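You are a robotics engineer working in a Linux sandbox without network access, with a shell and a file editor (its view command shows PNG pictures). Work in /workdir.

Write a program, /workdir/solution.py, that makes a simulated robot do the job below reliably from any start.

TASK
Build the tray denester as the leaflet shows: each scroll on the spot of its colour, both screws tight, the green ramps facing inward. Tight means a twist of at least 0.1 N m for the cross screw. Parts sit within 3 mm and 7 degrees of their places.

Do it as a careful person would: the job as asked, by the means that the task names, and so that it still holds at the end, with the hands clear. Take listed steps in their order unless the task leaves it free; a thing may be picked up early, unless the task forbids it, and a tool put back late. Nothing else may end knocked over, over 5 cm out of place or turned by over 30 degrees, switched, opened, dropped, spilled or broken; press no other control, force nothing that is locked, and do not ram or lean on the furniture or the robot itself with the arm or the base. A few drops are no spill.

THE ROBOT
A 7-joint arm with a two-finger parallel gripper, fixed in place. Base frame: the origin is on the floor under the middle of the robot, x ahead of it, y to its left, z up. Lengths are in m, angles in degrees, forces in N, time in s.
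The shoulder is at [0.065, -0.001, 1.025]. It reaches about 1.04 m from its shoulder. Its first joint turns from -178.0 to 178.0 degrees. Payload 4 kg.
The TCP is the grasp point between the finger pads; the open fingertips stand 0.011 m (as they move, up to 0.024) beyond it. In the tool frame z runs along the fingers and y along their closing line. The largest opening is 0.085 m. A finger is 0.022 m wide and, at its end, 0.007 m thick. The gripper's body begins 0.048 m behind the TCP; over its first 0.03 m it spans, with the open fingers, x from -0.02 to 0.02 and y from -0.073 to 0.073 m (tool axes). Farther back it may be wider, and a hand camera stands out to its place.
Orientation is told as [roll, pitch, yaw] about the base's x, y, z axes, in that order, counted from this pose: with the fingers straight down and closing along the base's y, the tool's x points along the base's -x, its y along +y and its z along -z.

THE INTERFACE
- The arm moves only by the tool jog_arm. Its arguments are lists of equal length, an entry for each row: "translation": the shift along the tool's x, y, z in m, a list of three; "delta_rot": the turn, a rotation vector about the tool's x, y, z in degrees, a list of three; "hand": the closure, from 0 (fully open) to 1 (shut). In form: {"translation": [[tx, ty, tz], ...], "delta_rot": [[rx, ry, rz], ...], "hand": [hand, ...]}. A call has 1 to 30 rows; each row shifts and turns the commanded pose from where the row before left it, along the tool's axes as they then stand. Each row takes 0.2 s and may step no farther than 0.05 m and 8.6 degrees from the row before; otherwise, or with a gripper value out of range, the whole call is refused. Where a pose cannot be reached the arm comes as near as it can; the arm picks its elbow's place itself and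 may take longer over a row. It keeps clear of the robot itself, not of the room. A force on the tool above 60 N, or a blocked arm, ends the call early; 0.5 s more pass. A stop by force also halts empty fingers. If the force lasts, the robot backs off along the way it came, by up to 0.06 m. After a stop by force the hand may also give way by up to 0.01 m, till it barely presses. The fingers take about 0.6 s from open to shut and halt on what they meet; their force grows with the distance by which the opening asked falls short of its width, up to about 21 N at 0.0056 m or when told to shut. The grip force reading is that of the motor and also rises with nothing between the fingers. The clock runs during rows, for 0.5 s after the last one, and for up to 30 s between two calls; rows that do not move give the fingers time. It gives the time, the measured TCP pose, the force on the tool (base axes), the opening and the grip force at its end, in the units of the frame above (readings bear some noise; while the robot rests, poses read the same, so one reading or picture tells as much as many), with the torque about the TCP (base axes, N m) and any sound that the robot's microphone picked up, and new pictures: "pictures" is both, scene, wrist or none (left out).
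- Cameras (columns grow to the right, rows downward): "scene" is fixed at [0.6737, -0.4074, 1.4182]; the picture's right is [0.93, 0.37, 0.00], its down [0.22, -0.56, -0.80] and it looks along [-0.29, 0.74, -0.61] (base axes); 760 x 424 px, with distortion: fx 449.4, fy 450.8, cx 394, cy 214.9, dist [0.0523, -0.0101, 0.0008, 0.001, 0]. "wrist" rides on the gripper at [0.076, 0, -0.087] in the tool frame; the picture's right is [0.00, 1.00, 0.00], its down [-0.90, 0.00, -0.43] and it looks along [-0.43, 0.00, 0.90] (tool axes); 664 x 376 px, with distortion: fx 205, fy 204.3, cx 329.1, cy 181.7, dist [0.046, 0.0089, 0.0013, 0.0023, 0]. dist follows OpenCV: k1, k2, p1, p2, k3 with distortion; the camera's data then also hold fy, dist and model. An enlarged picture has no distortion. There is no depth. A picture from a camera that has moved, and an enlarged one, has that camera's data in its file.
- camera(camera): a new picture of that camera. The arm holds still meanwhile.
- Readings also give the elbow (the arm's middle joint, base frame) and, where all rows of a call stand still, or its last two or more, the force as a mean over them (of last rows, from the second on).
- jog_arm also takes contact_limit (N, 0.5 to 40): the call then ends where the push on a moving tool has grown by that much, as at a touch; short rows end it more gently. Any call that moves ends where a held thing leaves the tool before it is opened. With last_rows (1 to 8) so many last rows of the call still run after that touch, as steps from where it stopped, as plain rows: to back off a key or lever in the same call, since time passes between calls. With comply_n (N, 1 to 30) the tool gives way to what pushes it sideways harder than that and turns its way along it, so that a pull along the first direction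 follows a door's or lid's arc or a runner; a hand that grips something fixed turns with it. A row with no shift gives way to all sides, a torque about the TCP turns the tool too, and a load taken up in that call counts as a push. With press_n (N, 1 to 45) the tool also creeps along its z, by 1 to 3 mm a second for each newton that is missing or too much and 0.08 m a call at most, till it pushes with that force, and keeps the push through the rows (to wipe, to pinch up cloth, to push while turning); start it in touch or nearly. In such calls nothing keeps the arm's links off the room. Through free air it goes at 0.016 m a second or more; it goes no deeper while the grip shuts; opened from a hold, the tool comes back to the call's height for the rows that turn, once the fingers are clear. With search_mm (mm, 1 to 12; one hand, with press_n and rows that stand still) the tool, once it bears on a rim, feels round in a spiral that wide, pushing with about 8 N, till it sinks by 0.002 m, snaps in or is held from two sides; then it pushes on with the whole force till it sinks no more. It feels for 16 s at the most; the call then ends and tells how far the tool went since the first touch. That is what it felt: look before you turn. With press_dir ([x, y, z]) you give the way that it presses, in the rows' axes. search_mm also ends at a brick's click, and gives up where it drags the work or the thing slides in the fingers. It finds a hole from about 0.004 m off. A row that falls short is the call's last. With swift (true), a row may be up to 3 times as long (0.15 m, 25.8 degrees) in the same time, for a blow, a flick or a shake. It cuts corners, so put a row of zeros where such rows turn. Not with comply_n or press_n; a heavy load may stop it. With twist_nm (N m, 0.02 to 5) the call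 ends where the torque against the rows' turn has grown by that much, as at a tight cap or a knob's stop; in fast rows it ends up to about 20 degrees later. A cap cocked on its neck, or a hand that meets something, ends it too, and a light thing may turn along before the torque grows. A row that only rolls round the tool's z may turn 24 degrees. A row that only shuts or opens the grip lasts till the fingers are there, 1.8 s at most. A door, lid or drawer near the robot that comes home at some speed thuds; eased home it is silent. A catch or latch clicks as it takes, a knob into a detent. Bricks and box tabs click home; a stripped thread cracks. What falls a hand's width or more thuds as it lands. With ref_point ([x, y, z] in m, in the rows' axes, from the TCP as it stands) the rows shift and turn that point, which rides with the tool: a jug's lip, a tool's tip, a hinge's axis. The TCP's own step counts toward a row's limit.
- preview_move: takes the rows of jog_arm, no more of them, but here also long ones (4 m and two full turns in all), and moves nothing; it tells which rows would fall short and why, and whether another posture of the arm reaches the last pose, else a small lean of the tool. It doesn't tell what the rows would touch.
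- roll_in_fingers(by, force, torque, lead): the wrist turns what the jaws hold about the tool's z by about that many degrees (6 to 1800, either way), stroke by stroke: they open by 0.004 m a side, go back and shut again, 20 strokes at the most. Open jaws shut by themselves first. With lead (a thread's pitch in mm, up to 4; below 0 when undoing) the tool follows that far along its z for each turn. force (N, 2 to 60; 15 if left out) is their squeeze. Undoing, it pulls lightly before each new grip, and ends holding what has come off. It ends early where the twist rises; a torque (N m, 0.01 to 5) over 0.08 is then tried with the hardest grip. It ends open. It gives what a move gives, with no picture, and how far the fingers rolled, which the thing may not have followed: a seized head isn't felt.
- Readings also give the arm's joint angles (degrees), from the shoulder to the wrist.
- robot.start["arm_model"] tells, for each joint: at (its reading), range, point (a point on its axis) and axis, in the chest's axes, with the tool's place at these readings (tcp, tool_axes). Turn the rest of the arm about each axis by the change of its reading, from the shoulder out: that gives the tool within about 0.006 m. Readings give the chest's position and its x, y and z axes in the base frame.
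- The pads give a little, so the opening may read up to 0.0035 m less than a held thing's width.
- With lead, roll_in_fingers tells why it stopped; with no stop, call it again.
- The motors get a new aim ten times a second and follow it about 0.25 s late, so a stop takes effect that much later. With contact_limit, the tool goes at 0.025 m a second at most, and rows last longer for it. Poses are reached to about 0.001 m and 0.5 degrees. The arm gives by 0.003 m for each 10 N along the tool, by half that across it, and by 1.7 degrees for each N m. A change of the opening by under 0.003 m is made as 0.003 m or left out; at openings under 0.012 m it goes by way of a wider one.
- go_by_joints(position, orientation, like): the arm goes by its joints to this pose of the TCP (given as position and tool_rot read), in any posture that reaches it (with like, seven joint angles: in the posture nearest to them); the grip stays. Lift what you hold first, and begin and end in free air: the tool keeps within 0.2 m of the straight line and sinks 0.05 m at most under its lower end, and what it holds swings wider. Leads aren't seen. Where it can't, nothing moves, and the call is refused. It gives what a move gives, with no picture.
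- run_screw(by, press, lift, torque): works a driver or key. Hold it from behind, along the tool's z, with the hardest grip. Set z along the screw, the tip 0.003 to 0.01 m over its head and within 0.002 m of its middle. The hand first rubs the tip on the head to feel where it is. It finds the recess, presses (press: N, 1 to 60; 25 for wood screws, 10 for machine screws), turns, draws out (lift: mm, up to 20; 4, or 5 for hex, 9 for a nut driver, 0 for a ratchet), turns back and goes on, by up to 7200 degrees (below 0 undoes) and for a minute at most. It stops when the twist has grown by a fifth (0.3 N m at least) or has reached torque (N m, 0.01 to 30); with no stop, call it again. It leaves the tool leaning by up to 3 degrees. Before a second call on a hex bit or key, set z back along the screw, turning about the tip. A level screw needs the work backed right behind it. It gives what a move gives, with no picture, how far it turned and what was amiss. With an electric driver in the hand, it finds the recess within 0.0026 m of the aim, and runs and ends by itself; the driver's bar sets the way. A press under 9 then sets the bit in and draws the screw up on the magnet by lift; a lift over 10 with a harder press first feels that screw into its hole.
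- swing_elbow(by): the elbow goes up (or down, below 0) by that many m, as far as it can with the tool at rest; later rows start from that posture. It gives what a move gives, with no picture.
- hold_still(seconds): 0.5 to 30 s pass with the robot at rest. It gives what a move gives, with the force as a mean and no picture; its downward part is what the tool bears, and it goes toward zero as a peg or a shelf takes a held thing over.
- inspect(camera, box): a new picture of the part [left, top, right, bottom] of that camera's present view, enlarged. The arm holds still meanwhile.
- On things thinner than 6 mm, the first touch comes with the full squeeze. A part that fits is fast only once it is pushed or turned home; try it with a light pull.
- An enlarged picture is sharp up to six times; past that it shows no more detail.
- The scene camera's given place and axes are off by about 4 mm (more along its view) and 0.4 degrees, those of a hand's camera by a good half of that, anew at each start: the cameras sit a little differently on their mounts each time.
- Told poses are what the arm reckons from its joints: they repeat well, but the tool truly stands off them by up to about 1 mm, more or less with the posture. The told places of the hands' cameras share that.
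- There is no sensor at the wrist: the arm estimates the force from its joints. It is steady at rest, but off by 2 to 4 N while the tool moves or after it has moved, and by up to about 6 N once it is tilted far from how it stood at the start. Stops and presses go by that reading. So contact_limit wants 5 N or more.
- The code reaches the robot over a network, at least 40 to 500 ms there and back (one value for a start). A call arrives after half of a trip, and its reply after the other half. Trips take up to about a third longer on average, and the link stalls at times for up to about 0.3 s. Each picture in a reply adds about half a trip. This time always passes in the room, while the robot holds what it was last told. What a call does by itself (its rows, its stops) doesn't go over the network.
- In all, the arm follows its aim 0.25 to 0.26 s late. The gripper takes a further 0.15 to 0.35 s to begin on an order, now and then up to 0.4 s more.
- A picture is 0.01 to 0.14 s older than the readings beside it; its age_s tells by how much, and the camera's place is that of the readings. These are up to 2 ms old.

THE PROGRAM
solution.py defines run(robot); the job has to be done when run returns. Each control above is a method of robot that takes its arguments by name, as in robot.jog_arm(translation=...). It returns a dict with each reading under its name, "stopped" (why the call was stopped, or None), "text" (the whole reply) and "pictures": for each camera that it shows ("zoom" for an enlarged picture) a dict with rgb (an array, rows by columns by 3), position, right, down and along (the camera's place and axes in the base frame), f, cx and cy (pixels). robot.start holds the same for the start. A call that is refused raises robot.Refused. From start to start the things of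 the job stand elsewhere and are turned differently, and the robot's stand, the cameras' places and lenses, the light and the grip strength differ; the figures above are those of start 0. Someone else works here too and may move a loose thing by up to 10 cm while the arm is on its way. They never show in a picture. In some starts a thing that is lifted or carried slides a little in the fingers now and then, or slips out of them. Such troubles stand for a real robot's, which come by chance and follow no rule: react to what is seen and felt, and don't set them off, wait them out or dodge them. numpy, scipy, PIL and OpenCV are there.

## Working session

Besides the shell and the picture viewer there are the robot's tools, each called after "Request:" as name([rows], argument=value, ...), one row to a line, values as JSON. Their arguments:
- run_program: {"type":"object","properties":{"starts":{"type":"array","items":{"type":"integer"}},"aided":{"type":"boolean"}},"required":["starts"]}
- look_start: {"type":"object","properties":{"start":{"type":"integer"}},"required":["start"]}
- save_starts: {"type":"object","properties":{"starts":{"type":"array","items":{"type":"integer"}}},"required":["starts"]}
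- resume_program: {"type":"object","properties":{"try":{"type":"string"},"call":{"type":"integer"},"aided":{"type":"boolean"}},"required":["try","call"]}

Start 0 reads:
time: 0.0
position: [0.1004, 0.449, 1.0108]
tool_rot: [0.0, 0.0, 0.0]
force: [0.0, 0.1, 0.0]
wrist_torque: [-0.01, 0.01, 0.0]
gripper_width: 0.0853
gripper_force: 0.2
joint angles: [82.1, 21.3, -3.7, 86.8, 1.4, 72.0, 94.0]
elbow: [0.0862, 0.15, 1.4171]
chest position: [-0.0001, -0.0001, 1.0248]
chest axes: [[1.0, 0.0, 0.0], [0.0, 1.0, 0.0], [0.0, 0.0, 1.0]]
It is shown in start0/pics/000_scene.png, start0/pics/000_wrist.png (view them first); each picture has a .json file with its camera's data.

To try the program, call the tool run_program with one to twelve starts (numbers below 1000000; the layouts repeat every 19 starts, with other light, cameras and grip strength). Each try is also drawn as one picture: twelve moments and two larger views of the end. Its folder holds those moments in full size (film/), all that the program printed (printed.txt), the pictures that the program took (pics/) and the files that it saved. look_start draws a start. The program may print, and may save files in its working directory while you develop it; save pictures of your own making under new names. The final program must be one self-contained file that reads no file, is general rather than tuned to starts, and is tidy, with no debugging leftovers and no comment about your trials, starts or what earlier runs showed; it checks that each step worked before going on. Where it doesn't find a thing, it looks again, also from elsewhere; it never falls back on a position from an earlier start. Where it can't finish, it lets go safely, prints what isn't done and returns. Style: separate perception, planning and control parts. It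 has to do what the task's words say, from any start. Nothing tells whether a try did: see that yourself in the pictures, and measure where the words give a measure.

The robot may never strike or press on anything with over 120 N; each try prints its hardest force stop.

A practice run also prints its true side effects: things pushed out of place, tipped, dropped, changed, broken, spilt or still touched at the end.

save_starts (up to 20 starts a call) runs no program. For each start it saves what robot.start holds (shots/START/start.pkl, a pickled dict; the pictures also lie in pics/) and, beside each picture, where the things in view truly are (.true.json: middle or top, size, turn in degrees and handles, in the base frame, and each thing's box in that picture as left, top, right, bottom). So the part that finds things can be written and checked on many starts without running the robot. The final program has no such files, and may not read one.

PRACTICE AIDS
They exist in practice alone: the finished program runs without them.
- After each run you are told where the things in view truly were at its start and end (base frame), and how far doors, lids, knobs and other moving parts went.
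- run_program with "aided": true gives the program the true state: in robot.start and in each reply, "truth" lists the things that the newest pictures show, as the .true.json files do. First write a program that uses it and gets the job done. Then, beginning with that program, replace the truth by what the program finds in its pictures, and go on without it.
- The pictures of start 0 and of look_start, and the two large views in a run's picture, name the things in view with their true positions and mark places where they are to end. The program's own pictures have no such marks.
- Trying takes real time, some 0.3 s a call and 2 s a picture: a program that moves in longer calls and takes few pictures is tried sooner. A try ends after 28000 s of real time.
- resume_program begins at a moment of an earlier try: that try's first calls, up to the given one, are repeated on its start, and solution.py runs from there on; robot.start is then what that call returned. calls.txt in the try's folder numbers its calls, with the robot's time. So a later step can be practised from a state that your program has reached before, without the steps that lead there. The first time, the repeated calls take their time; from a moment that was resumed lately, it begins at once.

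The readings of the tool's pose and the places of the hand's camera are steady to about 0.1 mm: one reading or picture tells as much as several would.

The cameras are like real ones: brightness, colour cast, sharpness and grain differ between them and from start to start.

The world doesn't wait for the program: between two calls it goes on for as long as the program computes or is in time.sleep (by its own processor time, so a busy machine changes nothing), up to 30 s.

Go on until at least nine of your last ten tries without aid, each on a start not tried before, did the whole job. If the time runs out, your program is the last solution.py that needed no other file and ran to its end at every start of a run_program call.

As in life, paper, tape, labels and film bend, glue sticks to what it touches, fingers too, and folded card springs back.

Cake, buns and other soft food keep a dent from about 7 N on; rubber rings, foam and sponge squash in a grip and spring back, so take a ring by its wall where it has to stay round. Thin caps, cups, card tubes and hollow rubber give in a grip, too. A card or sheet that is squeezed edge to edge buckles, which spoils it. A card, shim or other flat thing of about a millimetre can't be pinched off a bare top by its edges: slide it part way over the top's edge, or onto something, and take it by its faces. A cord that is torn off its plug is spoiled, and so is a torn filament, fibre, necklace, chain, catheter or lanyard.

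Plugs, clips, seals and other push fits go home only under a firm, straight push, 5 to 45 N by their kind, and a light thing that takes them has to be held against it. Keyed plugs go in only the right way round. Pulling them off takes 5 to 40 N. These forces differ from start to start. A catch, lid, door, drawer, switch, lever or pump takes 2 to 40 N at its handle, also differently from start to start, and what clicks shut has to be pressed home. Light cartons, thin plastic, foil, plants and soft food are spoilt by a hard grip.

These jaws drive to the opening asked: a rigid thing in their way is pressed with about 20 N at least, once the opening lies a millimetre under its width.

```bash
cd /workdir; ls -laR . | head -50; cat start0/pics/*.json; nproc; free -g; python3 -c "import cv2, numpy, scipy; print(cv2.__version__, numpy.__version__, scipy.__version__)"
```

```text
.:
total 16
drwxr-xr-x  4 agent agent 4096 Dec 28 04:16 .
drwxr-xr-x 22 root  root  4096 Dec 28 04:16 ..
drwxr-xr-x  2 agent agent 4096 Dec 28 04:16 pics
drwxr-xr-x  3 agent agent 4096 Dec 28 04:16 start0

./pics:
total 8
drwxr-xr-x 2 agent agent 4096 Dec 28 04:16 .
drwxr-xr-x 4 agent agent 4096 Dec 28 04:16 ..

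./start0:
total 12
drwxr-xr-x 3 agent agent 4096 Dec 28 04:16 .
drwxr-xr-x 4 agent agent 4096 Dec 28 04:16 ..
drwxr-xr-x 2 agent agent 4096 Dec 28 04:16 pics

./start0/pics:
total 924
drwxr-xr-x 2 agent agent   4096 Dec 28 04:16 .
drwxr-xr-x 3 agent agent   4096 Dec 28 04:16 ..
-rw-r--r-- 1 agent agent    274 Jan  1  1970 000_scene.json
-rw-r--r-- 1 agent agent 542708 Jan  1  1970 000_scene.png
-rw-r--r-- 1 agent agent    272 Jan  1  1970 000_wrist.json
-rw-r--r-- 1 agent agent 384523 Jan  1  1970 000_wrist.png
{"position": [0.6737, -0.4074, 1.4182], "right": [0.9307, 0.3658, 0.0], "down": [0.2218, -0.5644, -0.7952], "along": [-0.2909, 0.7401, -0.6064], "f": 449.4, "cx": 394.0, "cy": 214.9, "fy": 450.8, "dist": [0.0523, -0.0101, 0.0008, 0.001, 0], "model": "radial", "age_s": 0.08}{"position": [0.0254, 0.4476, 1.0962], "right": [0.0015, 1.0, -0.0003], "down": [0.9027, -0.0013, 0.4304], "along": [0.4304, -0.001, -0.9027], "f": 205.0, "cx": 329.1, "cy": 181.7, "fy": 204.3, "dist": [0.046, 0.0089, 0.0013, 0.0023, 0], "model": "radial", "age_s": 0.101}2
               total        used        free      shared  buff/cache   available
Mem:               3           0           3           0           0           3
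Swap:              0           0           0
4.12.0 2.3.5 1.16.1
```

View /workdir/start0/pics/000_scene.png

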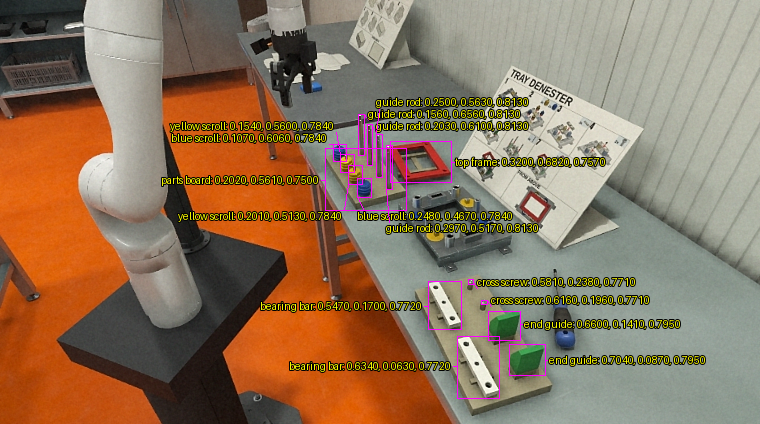

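View /workdir/start0/pics/000_wrist.png

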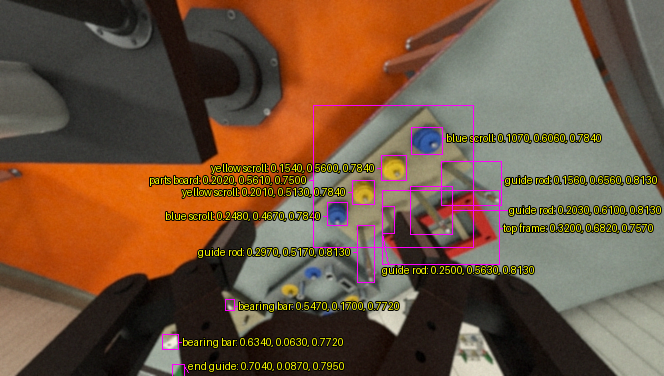

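Request:
save_starts(starts=[0,1,2,3,4,5,6,7,8,9,10,11,12,13,14,15,16,17,18])

```text
shots/0: start.pkl, pics/000_scene.true.json, pics/000_wrist.true.json
shots/1: start.pkl, pics/000_scene.true.json, pics/000_wrist.true.json
shots/2: start.pkl, pics/000_scene.true.json, pics/000_wrist.true.json
shots/3: start.pkl, pics/000_scene.true.json, pics/000_wrist.true.json
shots/4: start.pkl, pics/000_scene.true.json, pics/000_wrist.true.json
shots/5: start.pkl, pics/000_scene.true.json, pics/000_wrist.true.json
shots/6: start.pkl, pics/000_scene.true.json, pics/000_wrist.true.json
shots/7: start.pkl, pics/000_scene.true.json, pics/000_wrist.true.json
shots/8: start.pkl, pics/000_scene.true.json, pics/000_wrist.true.json
shots/9: start.pkl, pics/000_scene.true.json, pics/000_wrist.true.json
shots/10: start.pkl, pics/000_scene.true.json, pics/000_wrist.true.json
shots/11: start.pkl, pics/000_scene.true.json, pics/000_wrist.true.json
shots/12: start.pkl, pics/000_scene.true.json, pics/000_wrist.true.json
shots/13: start.pkl, pics/000_scene.true.json, pics/000_wrist.true.json
shots/14: start.pkl, pics/000_scene.true.json, pics/000_wrist.true.json
shots/15: start.pkl, pics/000_scene.true.json, pics/000_wrist.true.json
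shots/16: start.pkl, pics/000_scene.true.json, pics/000_wrist.true.json
shots/17: start.pkl, pics/000_scene.true.json, pics/000_wrist.true.json
shots/18: start.pkl, pics/000_scene.true.json, pics/000_wrist.true.json
```

```bash
cd /workdir; cat > solution.py <<'EOF'
def run(robot):
    s = robot.start
    print({k: v for k, v in s.items() if k != 'pictures'})
    for box in ([455,60,650,255],[490,65,590,145],[550,85,650,175],[460,120,560,200],[500,165,600,250],[400,175,520,285],[315,105,460,215],[410,265,590,420]):
        r = robot.inspect(camera='scene', box=box)
        print(r['text'])
        print({k:(v if k!='rgb' else v.shape) for k,v in r['pictures']['zoom'].items()})
EOF
```

```text
(no output)
```

Request:
run_program(starts=[0], aided=true)

```text
start 0: the program ran to its end; ended at 4 s after 8 calls; force stops 0; side effects: none; picture: runs/002_start0/film.png
truly, at the start (base frame, m): blue scroll middle [0.107, 0.606, 0.784], turned -45.0 degrees; blue scroll middle [0.248, 0.467, 0.784], turned -45.0 degrees; yellow scroll middle [0.154, 0.56, 0.784], turned -45.0 degrees; yellow scroll middle [0.201, 0.513, 0.784], turned -45.0 degrees; guide rod middle [0.156, 0.656, 0.813], turned -45.0 degrees; guide rod middle [0.203, 0.61, 0.813], turned -45.0 degrees; guide rod middle [0.25, 0.563, 0.813], turned -45.0 degrees; guide rod middle [0.297, 0.517, 0.813], turned -45.0 degrees; bearing bar middle [0.547, 0.17, 0.772], turned -51.0 degrees; end guide middle [0.66, 0.141, 0.795], turned -51.0 degrees; bearing bar middle [0.634, 0.063, 0.772], turned -51.0 degrees; end guide middle [0.704, 0.087, 0.795], turned -51.0 degrees; top frame middle [0.32, 0.682, 0.757], turned -53.0 degrees; cross screw middle [0.581, 0.238, 0.771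], turned -51.0 degrees; cross screw middle [0.616, 0.196, 0.771], turned -51.0 degrees; parts board middle [0.202, 0.561, 0.75], turned -45.0 degrees
truly, at the end (base frame, m): blue scroll middle [0.107, 0.606, 0.784], turned -45.0 degrees; blue scroll middle [0.248, 0.467, 0.784], turned -45.0 degrees; yellow scroll middle [0.154, 0.56, 0.784], turned -45.0 degrees; yellow scroll middle [0.201, 0.513, 0.784], turned -45.0 degrees; guide rod middle [0.156, 0.656, 0.813], turned -45.0 degrees; guide rod middle [0.203, 0.61, 0.813], turned -45.0 degrees; guide rod middle [0.25, 0.563, 0.813], turned -45.0 degrees; guide rod middle [0.297, 0.517, 0.813], turned -45.0 degrees; bearing bar middle [0.547, 0.17, 0.772], turned -51.0 degrees; end guide middle [0.66, 0.141, 0.795], turned -51.0 degrees; bearing bar middle [0.634, 0.063, 0.772], turned -51.0 degrees; end guide middle [0.704, 0.087, 0.795], turned -51.0 degrees; top frame middle [0.32, 0.682, 0.757], turned -53.0 degrees; cross screw middle [0.581, 0.238, 0.771], turned -51.0 degrees; cross screw middle [0.616, 0.196, 0.771], turned -51.0 degrees; parts board middle [0.202, 0.561, 0.75], turned -45.0 degrees
-1.0, -0.0002, 0.0003], [-0.0002, 1.0, 0.0004], [-0.0003, 0.0004, -1.0]]}}
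2.18 times; it has an f, cx and cy of its own
{'position': array([ 0.6737, -0.4074,  1.4182]), 'right': array([0.9307, 0.3658, 0.    ]), 'down': array([ 0.2218, -0.5644, -0.7952]), 'along': array([-0.2909,  0.7401, -0.6064]), 'f': 979.8, 'cx': 39.7, 'cy': 334.4, 'age_s': 0.079, 'rgb': (422, 760, 3)}
5.31 times; it has an f, cx and cy of its own
{'position': array([ 0.6737, -0.4074,  1.4182]), 'right': array([0.9307, 0.3658, 0.    ]), 'down': array([ 0.2218, -0.5644, -0.7952]), 'along': array([-0.2909,  0.7401, -0.6064]), 'f': 2386.3, 'cx': -387.2, 'cy': 787.6, 'age_s': 0.096, 'rgb': (422, 760, 3)}
4.74 times; it has an f, cx and cy of its own
{'position': array([ 0.6737, -0.4074,  1.4182]), 'right': array([0.9307, 0.3658, 0.    ]), 'down': array([ 0.2218, -0.5644, -0.7952]), 'along': array([-0.2909,  0.7401, -0.6064]), 'f': 2128.6, 'cx': -581.5, 'cy': 607.3, 'age_s': 0.088, 'rgb': (422, 760, 3)}
5.30 times; it has an f, cx and cy of its own
{'position': array([ 0.6737, -0.4074,  1.4182]), 'right': array([0.9307, 0.3658, 0.    ]), 'down': array([ 0.2218, -0.5644, -0.7952]), 'along': array([-0.2909,  0.7401, -0.6064]), 'f': 2381.4, 'cx': -230.6, 'cy': 499.7, 'age_s': 0.081, 'rgb': (422, 760, 3)}
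4.99 times; it has an f, cx and cy of its own
{'position': array([ 0.6737, -0.4074,  1.4182]), 'right': array([0.9307, 0.3658, 0.    ]), 'down': array([ 0.2218, -0.5644, -0.7952]), 'along': array([-0.2909,  0.7401, -0.6064]), 'f': 2244.6, 'cx': -392.3, 'cy': 247.5, 'age_s': 0.097, 'rgb': (422, 760, 3)}
3.85 times; it has an f, cx and cy of its own
{'position': array([ 0.6737, -0.4074,  1.4182]), 'right': array([0.9307, 0.3658, 0.    ]), 'down': array([ 0.2218, -0.5644, -0.7952]), 'along': array([-0.2909,  0.7401, -0.6064]), 'f': 1729.8, 'cx': 127.0, 'cy': 152.9, 'age_s': 0.09, 'rgb': (422, 760, 3)}
3.85 times; it has an f, cx and cy of its own
{'position': array([ 0.6737, -0.4074,  1.4182]), 'right': array([0.9307, 0.3658, 0.    ]), 'down': array([ 0.2218, -0.5644, -0.7952]), 'along': array([-0.2909,  0.7401, -0.6064]), 'f': 1732.4, 'cx': 405.0, 'cy': 421.1, 'age_s': 0.086, 'rgb': (422, 760, 3)}
2.76 times; it has an f, cx and cy of its own
{'position': array([ 0.6737, -0.4074,  1.4182]), 'right': array([0.9307, 0.3658, 0.    ]), 'down': array([ 0.2218, -0.5644, -0.7952]), 'along': array([-0.2909,  0.7401, -0.6064]), 'f': 1239.8, 'cx': 90.8, 'cy': -136.2, 'age_s': 0.105, 'rgb': (422, 760, 3)}
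```

```bash
cd /workdir; ls -R runs | head -60; cat runs/002_start0/printed.txt | head -c 6000; cat shots/0/pics/000_scene.true.json
```

```text
runs:
002_start0

runs/002_start0:
calls.txt
film
film.png
pics
printed.txt
solution.py

runs/002_start0/film:
00_0s.png
01_0s.png
02_0s.png
03_0s.png
04_0s.png
05_0s.png
06_4s.png
07_4s.png
08_4s.png
09_4s.png
10_4s.png
11_4s.png

runs/002_start0/pics:
000_scene.json
000_scene.png
000_wrist.json
000_wrist.png
001_zoom.json
001_zoom.png
002_zoom.json
002_zoom.png
003_zoom.json
003_zoom.png
004_zoom.json
004_zoom.png
005_zoom.json
005_zoom.png
006_zoom.json
006_zoom.png
007_zoom.json
007_zoom.png
008_zoom.json
008_zoom.png
{'stopped': None, 'text': 'time: 0.0\nposition: [0.1004, 0.449, 1.0108]\ntool_rot: [0.0, 0.0, 0.0]\nforce: [0.0, 0.1, 0.0]\nwrist_torque: [-0.01, 0.01, 0.0]\ngripper_width: 0.0853\ngripper_force: 0.2\njoint angles: [82.1, 21.3, -3.7, 86.8, 1.4, 72.0, 94.0]\nelbow: [0.0862, 0.15, 1.4171]\nchest position: [-0.0001, -0.0001, 1.0248]\nchest axes: [[1.0, 0.0, 0.0], [0.0, 1.0, 0.0], [0.0, 0.0, 1.0]]', 'time': 0.0, 'position': [0.1004, 0.449, 1.0108], 'tool_rot': [0.0, 0.0, 0.0], 'force': [0.0, 0.1, 0.0], 'wrist_torque': [-0.01, 0.01, 0.0], 'gripper_width': 0.0853, 'gripper_force': 0.2, 'joint angles': [82.1, 21.3, -3.7, 86.8, 1.4, 72.0, 94.0], 'elbow': [0.0862, 0.15, 1.4171], 'chest position': [-0.0001, -0.0001, 1.0248], 'chest axes': [[1.0, 0.0, 0.0], [0.0, 1.0, 0.0], [0.0, 0.0, 1.0]], 'truth': [{'name': 'blue scroll', 'centre': [0.107, 0.606, 0.784], 'size': [0.036, 0.036, 0.048], 'yaw': -45.0, 'tilt': 0, 'foot_top_z': [0.76, 0.808]}, {'name': 'blue scroll', 'centre': [0.248, 0.467, 0.784], 'size': [0.036, 0.036, 0.048], 'yaw': -45.0, 'tilt': 0, 'foot_top_z': [0.76, 0.808]}, {'name': 'yellow scroll', 'centre': [0.154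, 0.56, 0.784], 'size': [0.036, 0.036, 0.048], 'yaw': -45.0, 'tilt': 0, 'foot_top_z': [0.76, 0.808]}, {'name': 'yellow scroll', 'centre': [0.201, 0.513, 0.784], 'size': [0.036, 0.036, 0.048], 'yaw': -45.0, 'tilt': 0, 'foot_top_z': [0.76, 0.808]}, {'name': 'guide rod', 'centre': [0.156, 0.656, 0.813], 'size': [0.012, 0.012, 0.141], 'yaw': -45.0, 'tilt': 0, 'foot_top_z': [0.743, 0.884]}, {'name': 'guide rod', 'centre': [0.203, 0.61, 0.813], 'size': [0.012, 0.012, 0.141], 'yaw': -45.0, 'tilt': 0, 'foot_top_z': [0.743, 0.884]}, {'name': 'guide rod', 'centre': [0.25, 0.563, 0.813], 'size': [0.012, 0.012, 0.141], 'yaw': -45.0, 'tilt': 0, 'foot_top_z': [0.743, 0.884]}, {'name': 'guide rod', 'centre': [0.297, 0.517, 0.813], 'size': [0.012, 0.012, 0.141], 'yaw': -45.0, 'tilt': 0, 'foot_top_z': [0.743, 0.884]}, {'name': 'bearing bar', 'centre': [0.547, 0.17, 0.772], 'size': [0.106, 0.022, 0.01], 'yaw': -51.0, 'tilt': 0, 'foot_top_z': [0.767, 0.777]}, {'name': 'end guide', 'centre': [0.66, 0.141, 0.795], 'size': [0.024, 0.04, 0.066], 'yaw': -51.0, 'tilt': 0, 'foot_top_z': [0.762, 0.828]}, {'name': 'bearing bar', 'centre': [0.634, 0.063, 0.772], 'size': [0.106, 0.022, 0.01], 'yaw': -51.0, 'tilt': 0, 'foot_top_z': [0.767, 0.777]}, {'name': 'end guide', 'centre': [0.704, 0.087, 0.795], 'size': [0.024, 0.04, 0.066], 'yaw': -51.0, 'tilt': 0, 'foot_top_z': [0.762, 0.828]}, {'name': 'top frame', 'centre': [0.32, 0.682, 0.757], 'size': [0.188, 0.132, 0.01], 'yaw': -53.0, 'tilt': 0, 'foot_top_z': [0.752, 0.762]}, {'name': 'cross screw', 'centre': [0.581, 0.238, 0.771], 'size': [0.011, 0.011, 0.02], 'yaw': -51.0, 'tilt': 0, 'foot_top_z': [0.761, 0.781]}, {'name': 'cross screw', 'centre': [0.616, 0.196, 0.771], 'size': [0.011, 0.011, 0.02], 'yaw': -51.0, 'tilt': 0, 'foot_top_z': [0.761, 0.781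]}, {'name': 'parts board', 'centre': [0.202, 0.561, 0.75], 'size': [0.26, 0.14, 0.02], 'yaw': -45.0, 'tilt': 0, 'foot_top_z': [0.74, 0.76]}], 'arm_model': {'at': [82.08, 21.25, -3.75, 86.76, 1.41, 72.01, 94.0], 'range': [[-175.0, 175.0], [-126.0, 126.0], [-175.0, 175.0], [2.0, 145.0], [-175.0, 175.0], [-117.0, 117.0], [-175.0, 175.0]], 'point': [[0.06, 0.0, -0.1284], [0.0653, -0.0007, 0.0], [0.0821, 0.0739, 0.1961], [0.0863, 0.1499, 0.3923], [0.0937, 0.3482, 0.3282], [0.1006, 0.4488, 0.2955], [0.1003, 0.4488, 0.128]], 'axis': [[0.0, 0.0, 1.0], [-0.9905, 0.1378, 0.0], [-0.05, -0.359, -0.932], [-0.9967, 0.0772, 0.0237], [-0.0661, -0.9489, 0.3084], [-0.9976, 0.0696, 0.0003], [0.0003, -0.0004, 1.0]], 'slides': [False, False, False, False, False, False, False], 'tcp': [0.1003, 0.4489, -0.014], 'tool_axes': [[-1.0, -0.0002, 0.0003], [-0.0002, 1.0, 0.0004], [-0.0003, 0.0004, -1.0]]}}
2.18 times; it has an f, cx and cy of its own
{'position': array([ 0.6737, -0.4074,  1.4182]), 'right': array([0.9307, 0.3658, 0.    ]), 'down': array([ 0.2218, -0.5644, -0.7952]), 'along': array([-0.2909,  0.7401, -0.6064]), 'f': 979.8, 'cx': 39.7, 'cy': 334.4, 'age_s': 0.079, 'rgb': (422, 760, 3)}
5.31 times; it has an f, cx and cy of its own
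{'position': array([ 0.6737, -0.4074,  1.4182]), 'right': array([0.9307, 0.3658, 0.    ]), 'down': array([ 0.2218, -0.5644, -0.7952]), 'along': array([-0.2909,  0.7401, -0.6064]), 'f': 2386.3, 'cx': -387.2, 'cy': 787.6, 'age_s': 0.096, 'rgb': (422, 760, 3)}
4.74 times; it has an f, cx and cy of its own
{'position': array([ 0.6737, -0.4074,  1.4182]), 'right': array([0.9307, 0.3658, 0.    ]), 'down': array([ 0.2218, -0.5644, -0.7952]), 'along': array([-0.2909,  0.7401, -0.6064]), 'f': 2128.6, 'cx': -581.5, 'cy': 607.3, 'age_s': 0.088, 'rgb': (422, 760, 3)}
5.30 times; it has an f, cx and cy of its own
{'position': array([ 0.6737, -0.4074,  1.4182]), 'right': array([0.9307, 0.3658, 0.    ]), 'down': array([ 0.2218, -0.5644, -0.7952]), 'along': array([-0.2909,  0.7401, -0.6064]), 'f': 2381.4, 'cx': -230.6, 'cy': 499.7, 'age_s': 0.081, 'rgb': (422, 760, 3)}
4.99 times; it has an f, cx and cy of its own
{'position': array([ 0.6737, -0.4074,  1.4182]), 'right': array([0.9307, 0.3658, 0.    ]), 'down': array([ 0.2218, -0.5644, -0.7952]), 'along': array([-0.2909,  0.7401, -0.6064]), 'f': 2244.6, 'cx': -392.3, 'cy': 247.5, 'age_s': 0.097, 'rgb': (422, 760, 3)}
3.85 times; it has an f, cx and cy of its own
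{'position': array([ 0.6737, -0.4074,  1.4182]), 'right': array([0.9307, 0.3658, 0.    ]), 'down': array([ 0.2218, -0.5644, -0.7952]), 'along': array([-0.2909,  0.7401, -0.6064]), 'f': 1729.8, 'cx': 127.0, 'cy': 152.9, 'age_s': 0.09, 'rgb': (422, 760, 3)}
3.85 times; it has an f, cx and cy of its own
{'position': array([ 0.6737, -0.4074,  1.4182]), 'right': array([0.9307, 0.3658, 0.    ]), 'down': array([ 0.2218, -0.5644, -0.7952]), 'along': array([-0.2909,  0.7401, -0.6064]), 'f': 1732.4, 'cx': 405.0, 'cy': 421.1, 'age_s': 0.086, 'rgb': (422, 760, 3)}
2.76 times; it has an f, cx and cy of its own
{'position{"time_s": 0.0, "things": [{"name": "blue scroll", "centre": [0.107, 0.606, 0.784], "size": [0.036, 0.036, 0.048], "yaw": -45.0, "tilt": 0, "foot_top_z": [0.76, 0.808], "box": [333, 144, 346, 161]}, {"name": "blue scroll", "centre": [0.248, 0.467, 0.784], "size": [0.036, 0.036, 0.048], "yaw": -45.0, "tilt": 0, "foot_top_z": [0.76, 0.808], "box": [357, 178, 371, 197]}, {"name": "yellow scroll", "centre": [0.154, 0.56, 0.784], "size": [0.036, 0.036, 0.048], "yaw": -45.0, "tilt": 0, "foot_top_z": [0.76, 0.808], "box": [340, 154, 354, 172]}, {"name": "yellow scroll", "centre": [0.201, 0.513, 0.784], "size": [0.036, 0.036, 0.048], "yaw": -45.0, "tilt": 0, "foot_top_z": [0.76, 0.808], "box": [348, 165, 362, 184]}, {"name": "guide rod", "centre": [0.156, 0.656, 0.813], "size": [0.012, 0.012, 0.141], "yaw": -45.0, "tilt": 0, "foot_top_z": [0.743, 0.884], "box": [358, 114, 364, 155]}, {"name": "guide rod", "centre": [0.203, 0.61, 0.813], "size": [0.012, 0.012, 0.141], "yaw": -45.0, "tilt": 0, "foot_top_z": [0.743, 0.884], "box": [367, 124, 372, 165]}, {"name": "guide rod", "centre": [0.25, 0.563, 0.813], "size": [0.012, 0.012, 0.141], "yaw": -45.0, "tilt": 0, "foot_top_z": [0.743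, 0.884], "box": [376, 134, 382, 177]}, {"name": "guide rod", "centre": [0.297, 0.517, 0.813], "size": [0.012, 0.012, 0.141], "yaw": -45.0, "tilt": 0, "foot_top_z": [0.743, 0.884], "box": [386, 145, 392, 189]}, {"name": "bearing bar", "centre": [0.547, 0.17, 0.772], "size": [0.106, 0.022, 0.01], "yaw": -51.0, "tilt": 0, "foot_top_z": [0.767, 0.777], "box": [428, 281, 461, 329]}, {"name": "end guide", "centre": [0.66, 0.141, 0.795], "size": [0.024, 0.04, 0.066], "yaw": -51.0, "tilt": 0, "foot_top_z": [0.762, 0.828], "box": [488, 311, 520, 340]}, {"name": "bearing bar", "centre": [0.634, 0.063, 0.772], "size": [0.106, 0.022, 0.01], "yaw": -51.0, "tilt": 0, "foot_top_z": [0.767, 0.777], "box": [457, 336, 499, 398]}, {"name": "end guide", "centre": [0.704, 0.087, 0.795], "size": [0.024, 0.04, 0.066], "yaw": -51.0, "tilt": 0, "foot_top_z": [0.762, 0.828], "box": [509, 344, 545, 375]}, {"name": "top frame", "centre": [0.32, 0.682, 0.757], "size": [0.188, 0.132, 0.01], "yaw": -53.0, "tilt": 0, "foot_top_z": [0.752, 0.762], "box": [390, 141, 451, 182]}, {"name": "cross screw", "centre": [0.581, 0.238, 0.771], "size": [0.011, 0.011, 0.02], "yaw": -51.0, "tilt": 0, "foot_top_z": [0.761, 0.781], "box": [468, 279, 473, 284]}, {"name": "cross screw", "centre": [0.616, 0.196, 0.771], "size": [0.011, 0.011, 0.02], "yaw": -51.0, "tilt": 0, "foot_top_z": [0.761, 0.781], "box": [481, 300, 487, 304]}, {"name": "parts board", "centre": [0.202, 0.561, 0.75], "size": [0.26, 0.14, 0.02], "yaw": -45.0, "tilt": 0, "foot_top_z": [0.74, 0.76], "box": [325, 148, 406, 210]}]}
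```

View /workdir/runs/002_start0/film.png

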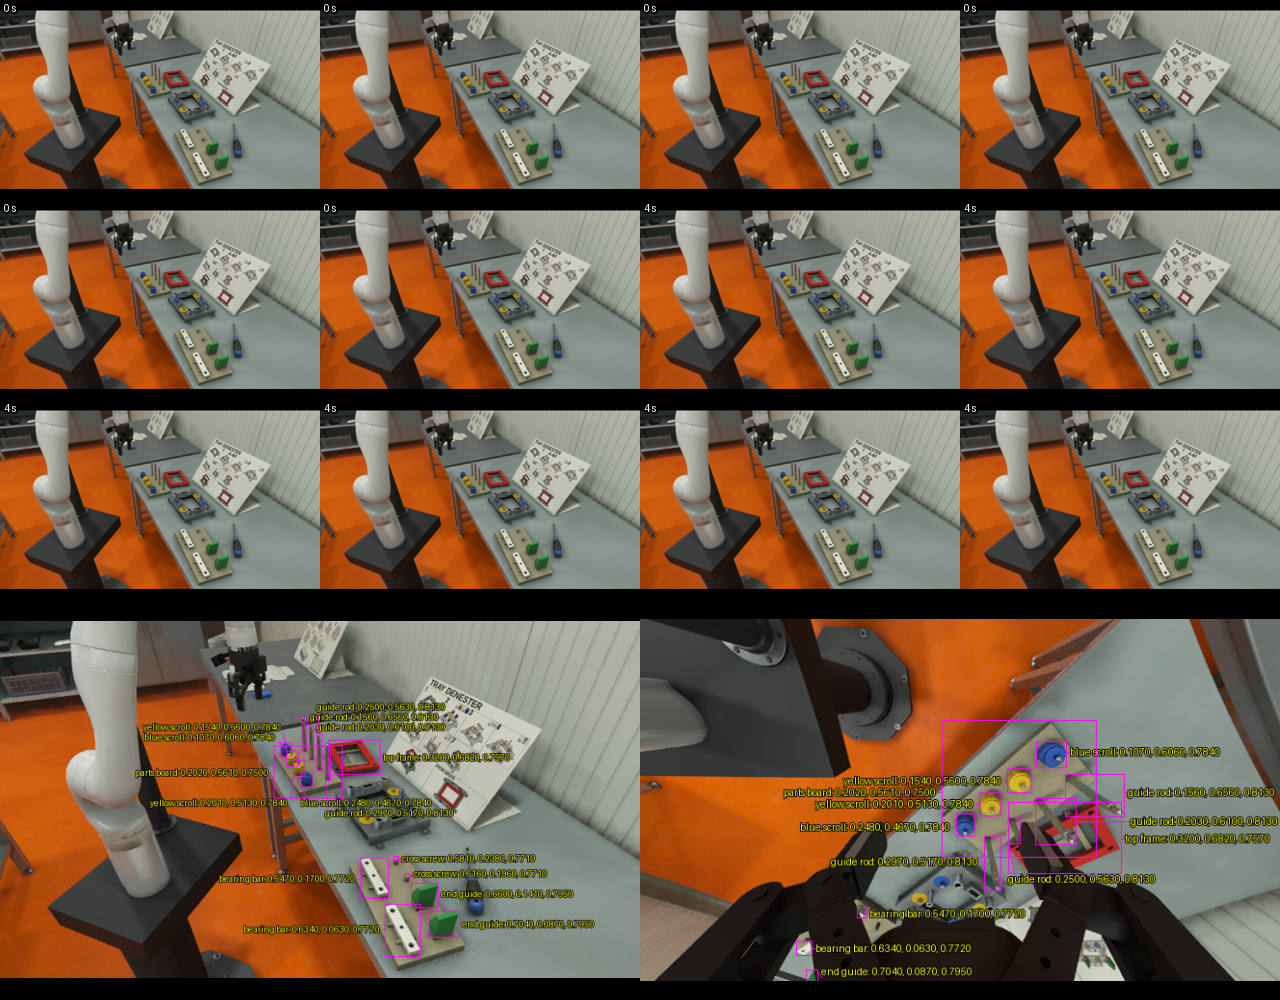

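View /workdir/runs/002_start0/pics/001_zoom.png

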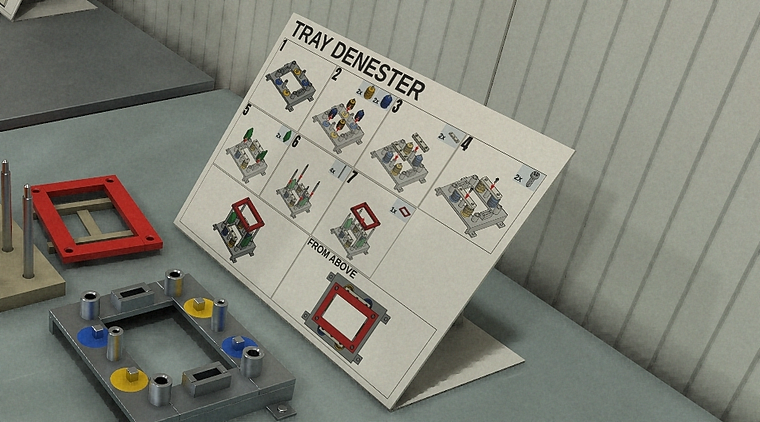

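View /workdir/runs/002_start0/pics/002_zoom.png

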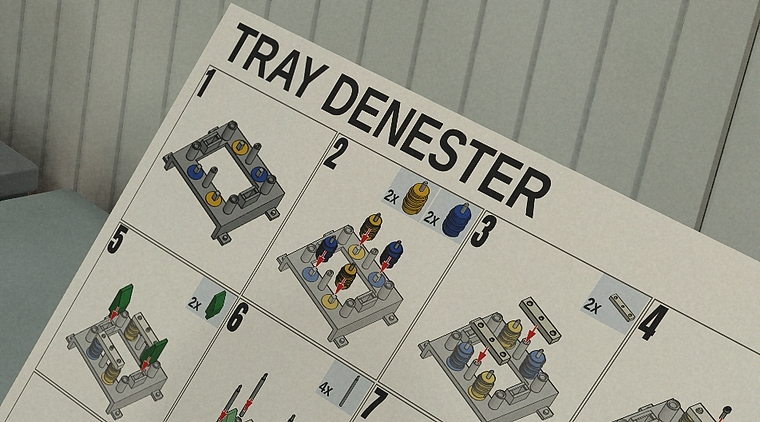

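View /workdir/runs/002_start0/pics/003_zoom.png

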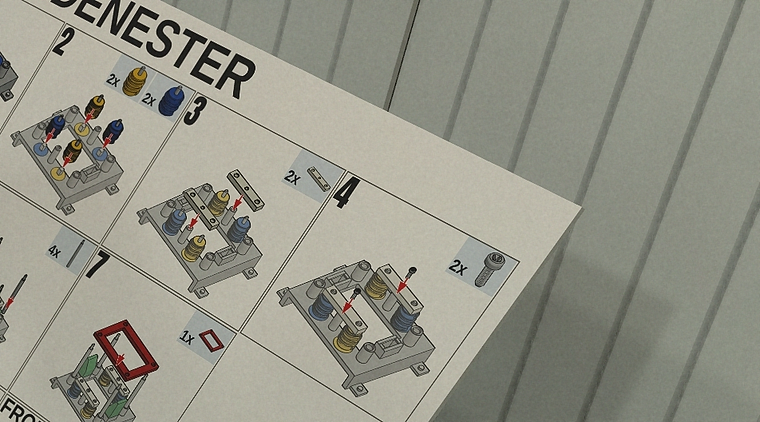

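View /workdir/runs/002_start0/pics/004_zoom.png

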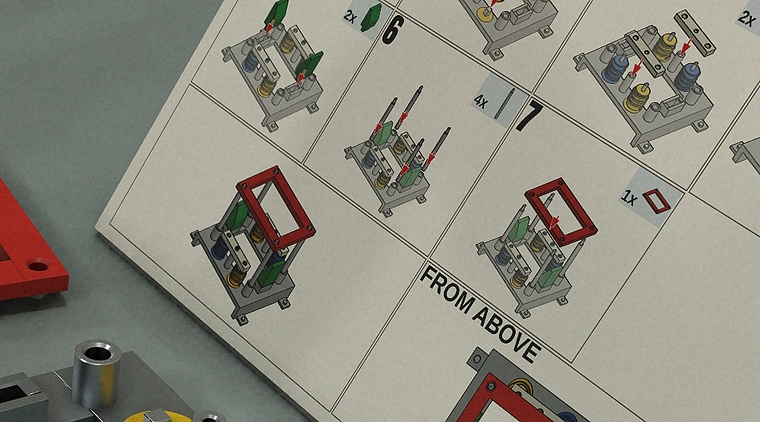

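View /workdir/runs/002_start0/pics/005_zoom.png

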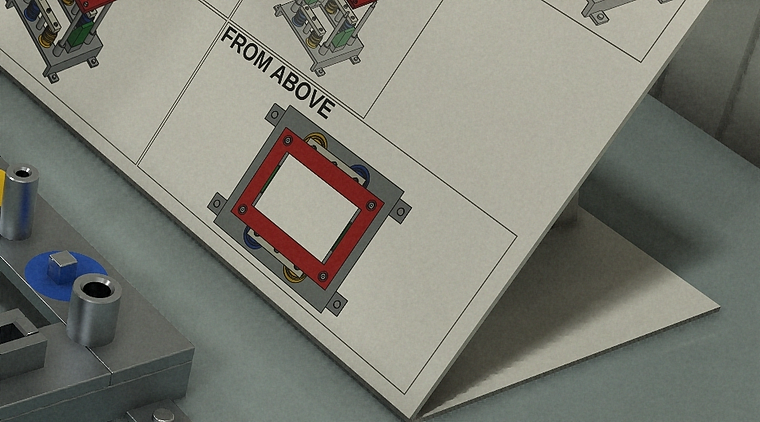

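View /workdir/runs/002_start0/pics/006_zoom.png

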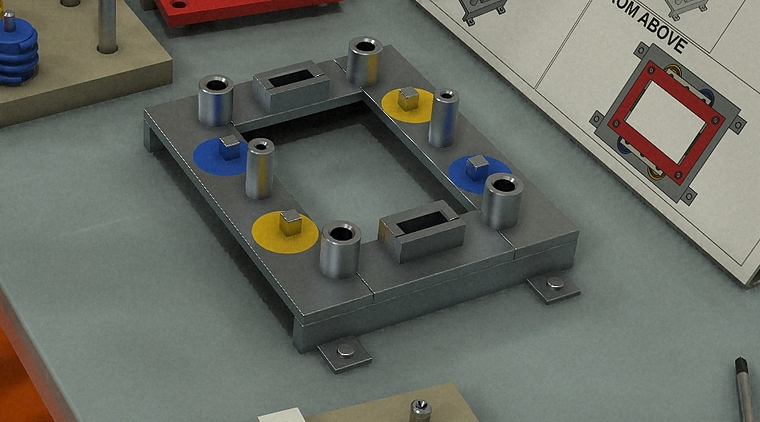

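View /workdir/runs/002_start0/pics/007_zoom.png

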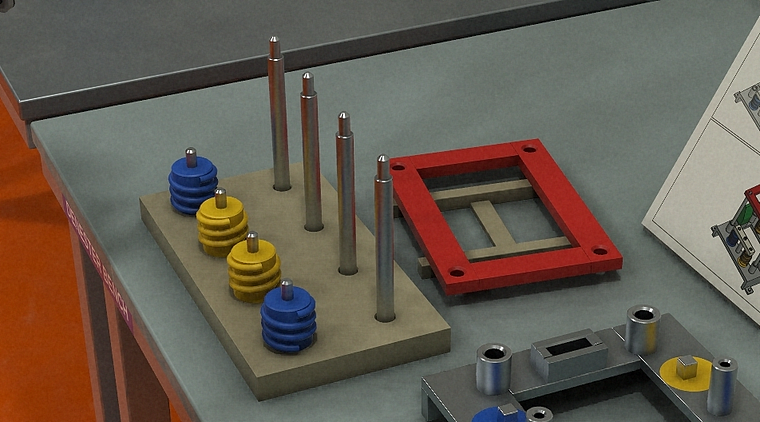

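View /workdir/runs/002_start0/pics/008_zoom.png

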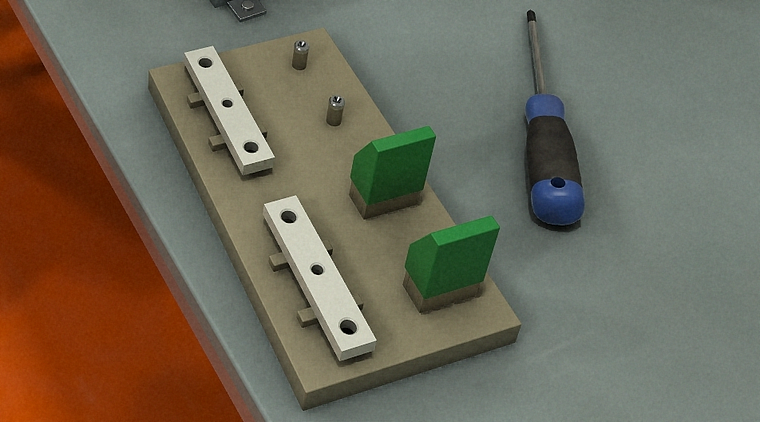

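```bash
cd /workdir; cat > /tmp/mont.py <<'EOF'
import pickle, numpy as np, cv2
ims=[];iw=[]
for s in range(19):
    d=pickle.load(open(f'shots/{s}/start.pkl','rb'))
    im=d['pictures']['scene']['rgb'].copy()
    cv2.putText(im,str(s),(10,30),0,1,(255,0,255),2)
    ims.append(im); iw.append(d['pictures']['wrist']['rgb'])
    p=d['pictures']['scene']; w=d['pictures']['wrist']
    print(s,im.shape,d['position'],d['tool_rot'],d['joint angles'],d['chest position'],p['position'],p['along'],p['f'],w['f'],w['rgb'].shape, np.round(w['position']-np.array(d['position']),4))
print(p.keys())
for k in range(4):
    sub=ims[k*6:k*6+6]
    while len(sub)<6: sub.append(np.zeros_like(ims[0]))
    m=np.vstack([np.hstack(sub[i:i+2]) for i in (0,2,4)])
    cv2.imwrite(f'/tmp/m{k}.png',m[:,:,::-1])
EOF
python3 /tmp/mont.py
```

```text
0 (424, 760, 3) [0.1004, 0.449, 1.0108] [0.0, 0.0, 0.0] [82.1, 21.3, -3.7, 86.8, 1.4, 72.0, 94.0] [-0.0001, -0.0001, 1.0248] [ 0.6737 -0.4074  1.4182] [-0.2909  0.7401 -0.6064] 449.4 205.0 (376, 664, 3) [-0.075  -0.0014  0.0854]
1 (424, 760, 3) [0.5206, 0.0765, 1.0262] [0.0, 0.0, -0.2] [-27.0, 37.1, -66.4, 80.1, 33.7, 84.2, 141.7] [0.0001, 0.0001, 1.0247] [0.1939 0.5266 1.7442] [ 0.2538 -0.36   -0.8977] 382.5 205.0 (376, 664, 3) [-0.0746  0.0001  0.086 ]
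2 (424, 760, 3) [-0.0871, 0.3657, 1.0931] [0.0, 0.1, 0.1] [76.4, 16.5, -47.8, 84.0, 12.1, 84.8, 56.0] [-0.0002, -0.0, 1.0248] [ 0.3768 -0.3454  1.6557] [ 0.0054  0.6356 -0.772 ] 502.2 205.0 (376, 664, 3) [-0.075   0.0011  0.0858]
3 (424, 760, 3) [0.4166, 0.1939, 1.1008] [0.0, -0.1, 0.0] [5.6, 15.1, -30.8, 81.1, 7.8, 85.9, 144.0] [0.0, -0.0002, 1.025] [ 0.3968 -0.609   1.9042] [-0.0041  0.6145 -0.7889] 568.8 205.0 (376, 664, 3) [-0.0754  0.0007  0.086 ]
4 (424, 760, 3) [-0.0968, 0.4492, 1.0262] [0.0, 0.0, 0.0] [93.1, 26.1, -25.3, 79.0, 11.1, 77.3, 61.4] [-0.0002, 0.0, 1.0247] [ 0.5425 -0.3968  1.5269] [-0.1668  0.6894 -0.7049] 434.6 205.0 (376, 664, 3) [-0.0762  0.0009  0.086 ]
5 (424, 760, 3) [0.0036, 0.3765, 1.0893] [0.1, 0.0, -0.1] [98.1, 9.4, -0.3, 88.1, 0.1, 82.4, 81.6] [-0.0001, -0.0, 1.025] [ 0.57   -0.6156  1.4063] [-0.1488  0.8102 -0.567 ] 488.3 205.0 (376, 664, 3) [-0.0754 -0.0014  0.0856]
6 (424, 760, 3) [-0.0396, 0.3743, 1.0594] [0.1, 0.0, 0.1] [81.5, 13.1, -29.4, 90.9, 6.6, 77.6, 68.5] [-0.0, -0.0002, 1.0248] [ 0.4859 -0.4175  1.4765] [-0.1579  0.757  -0.6341] 492.5 205.0 (376, 664, 3) [-0.0755  0.0006  0.0858]
7 (424, 760, 3) [0.0699, 0.3697, 1.0814] [0.0, 0.0, 0.0] [88.0, 8.1, -0.3, 91.2, 0.0, 80.7, 91.7] [-0.0002, 0.0, 1.025] [ 1.0611 -0.56    1.6853] [-0.4533  0.6146 -0.6456] 563.1 205.0 (376, 664, 3) [-0.0767  0.0004  0.0856]
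8 (424, 760, 3) [0.4679, 0.0185, 1.0229] [0.1, 0.0, -0.2] [-45.4, 41.3, -87.2, 91.6, 41.3, 86.9, 136.3] [-0.0001, 0.0, 1.0248] [-0.0891  0.7692  1.5537] [ 0.5179 -0.4745 -0.7117] 409.7 205.0 (376, 664, 3) [-0.0752  0.0005  0.0861]
9 (424, 760, 3) [0.1332, 0.4401, 1.0427] [0.0, 0.0, 0.2] [79.1, 19.4, -1.9, 83.3, 0.7, 77.3, 99.2] [0.0001, -0.0002, 1.0249] [ 0.4558 -0.5728  1.4358] [ 0.0024  0.8046 -0.5938] 522.6 205.0 (376, 664, 3) [-0.0756  0.0011  0.0859]
10 (424, 760, 3) [0.3575, 0.2741, 1.0833] [0.0, 0.0, 0.1] [36.0, 13.1, -8.4, 84.8, 2.0, 82.3, 135.6] [0.0002, -0.0002, 1.0246] [ 0.5931 -0.2938  1.7228] [-0.2132  0.4863 -0.8474] 373.1 205.0 (376, 664, 3) [-0.0764 -0.0007  0.086 ]
11 (424, 760, 3) [0.0784, 0.4532, 1.0485] [0.0, 0.0, 0.0] [87.5, 20.2, 0.0, 81.2, 0.0, 78.6, 92.5] [-0.0, 0.0001, 1.0248] [ 0.5454 -0.4398  1.5409] [-0.1315  0.7174 -0.6841] 469.7 205.0 (376, 664, 3) [-0.0748 -0.0005  0.0857]
12 (424, 760, 3) [-0.0347, 0.3751, 1.062] [0.0, -0.1, -0.1] [84.4, 12.5, -24.6, 90.7, 5.4, 78.0, 70.3] [0.0001, 0.0001, 1.025] [ 0.5069 -0.412   1.508 ] [-0.1542  0.7301 -0.6657] 458.5 205.0 (376, 664, 3) [-0.0762  0.0012  0.0855]
13 (424, 760, 3) [0.2807, 0.3641, 1.0854] [0.1, 0.0, 0.0] [58.1, 15.6, -0.6, 80.8, 0.1, 83.5, 121.3] [-0.0001, 0.0, 1.0247] [-0.281   0.3825  1.5787] [ 0.6581 -0.0654 -0.7501] 425.3 205.0 (376, 664, 3) [-0.0768 -0.0002  0.0862]
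14 (424, 760, 3) [0.3709, 0.2508, 1.0804] [0.0, 0.0, -0.1] [25.5, 13.1, -17.0, 85.8, 3.8, 81.7, 137.2] [0.0001, 0.0, 1.0248] [ 0.5539 -0.4876  1.4367] [-0.2296  0.7688 -0.5969] 461.6 205.0 (376, 664, 3) [-0.0753  0.0011  0.0858]
15 (424, 760, 3) [0.2789, 0.3656, 1.0057] [0.0, 0.0, -0.1] [58.7, 18.2, -0.3, 92.2, 0.1, 69.6, 120.9] [-0.0001, -0.0002, 1.0247] [ 0.4756 -0.4047  1.5409] [-0.0915  0.7315 -0.6757] 494.3 205.0 (376, 664, 3) [-0.0767 -0.0004  0.0855]
16 (424, 760, 3) [0.3826, 0.1744, 1.0331] [0.0, 0.0, 0.0] [0.6, 11.8, -33.6, 97.9, 6.9, 72.3, 144.2] [-0.0001, -0.0, 1.025] [-0.2229  0.7456  1.6305] [ 0.5644 -0.3001 -0.769 ] 401.3 205.0 (376, 664, 3) [-0.0748  0.0005  0.0856]
17 (424, 760, 3) [0.2819, 0.3751, 1.0597] [0.1, 0.0, -0.1] [56.5, 17.6, -3.7, 82.9, 1.0, 79.5, 119.7] [0.0, 0.0, 1.0248] [ 0.6029 -0.441   1.5621] [-0.1803  0.6649 -0.7248] 459.5 205.0 (376, 664, 3) [-0.0748 -0.0004  0.0855]
18 (424, 760, 3) [0.031, 0.3747, 1.1037] [0.0, 0.0, 0.0] [93.9, 8.6, -0.3, 86.5, 0.0, 85.0, 85.8] [0.0002, 0.0, 1.0249] [ 0.6195 -0.9048  2.1183] [-0.1265  0.6998 -0.7031] 568.8 205.0 (376, 664, 3) [-0.0748  0.0003  0.0858]
dict_keys(['position', 'right', 'down', 'along', 'f', 'cx', 'cy', 'fy', 'dist', 'model', 'age_s', 'rgb'])
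```

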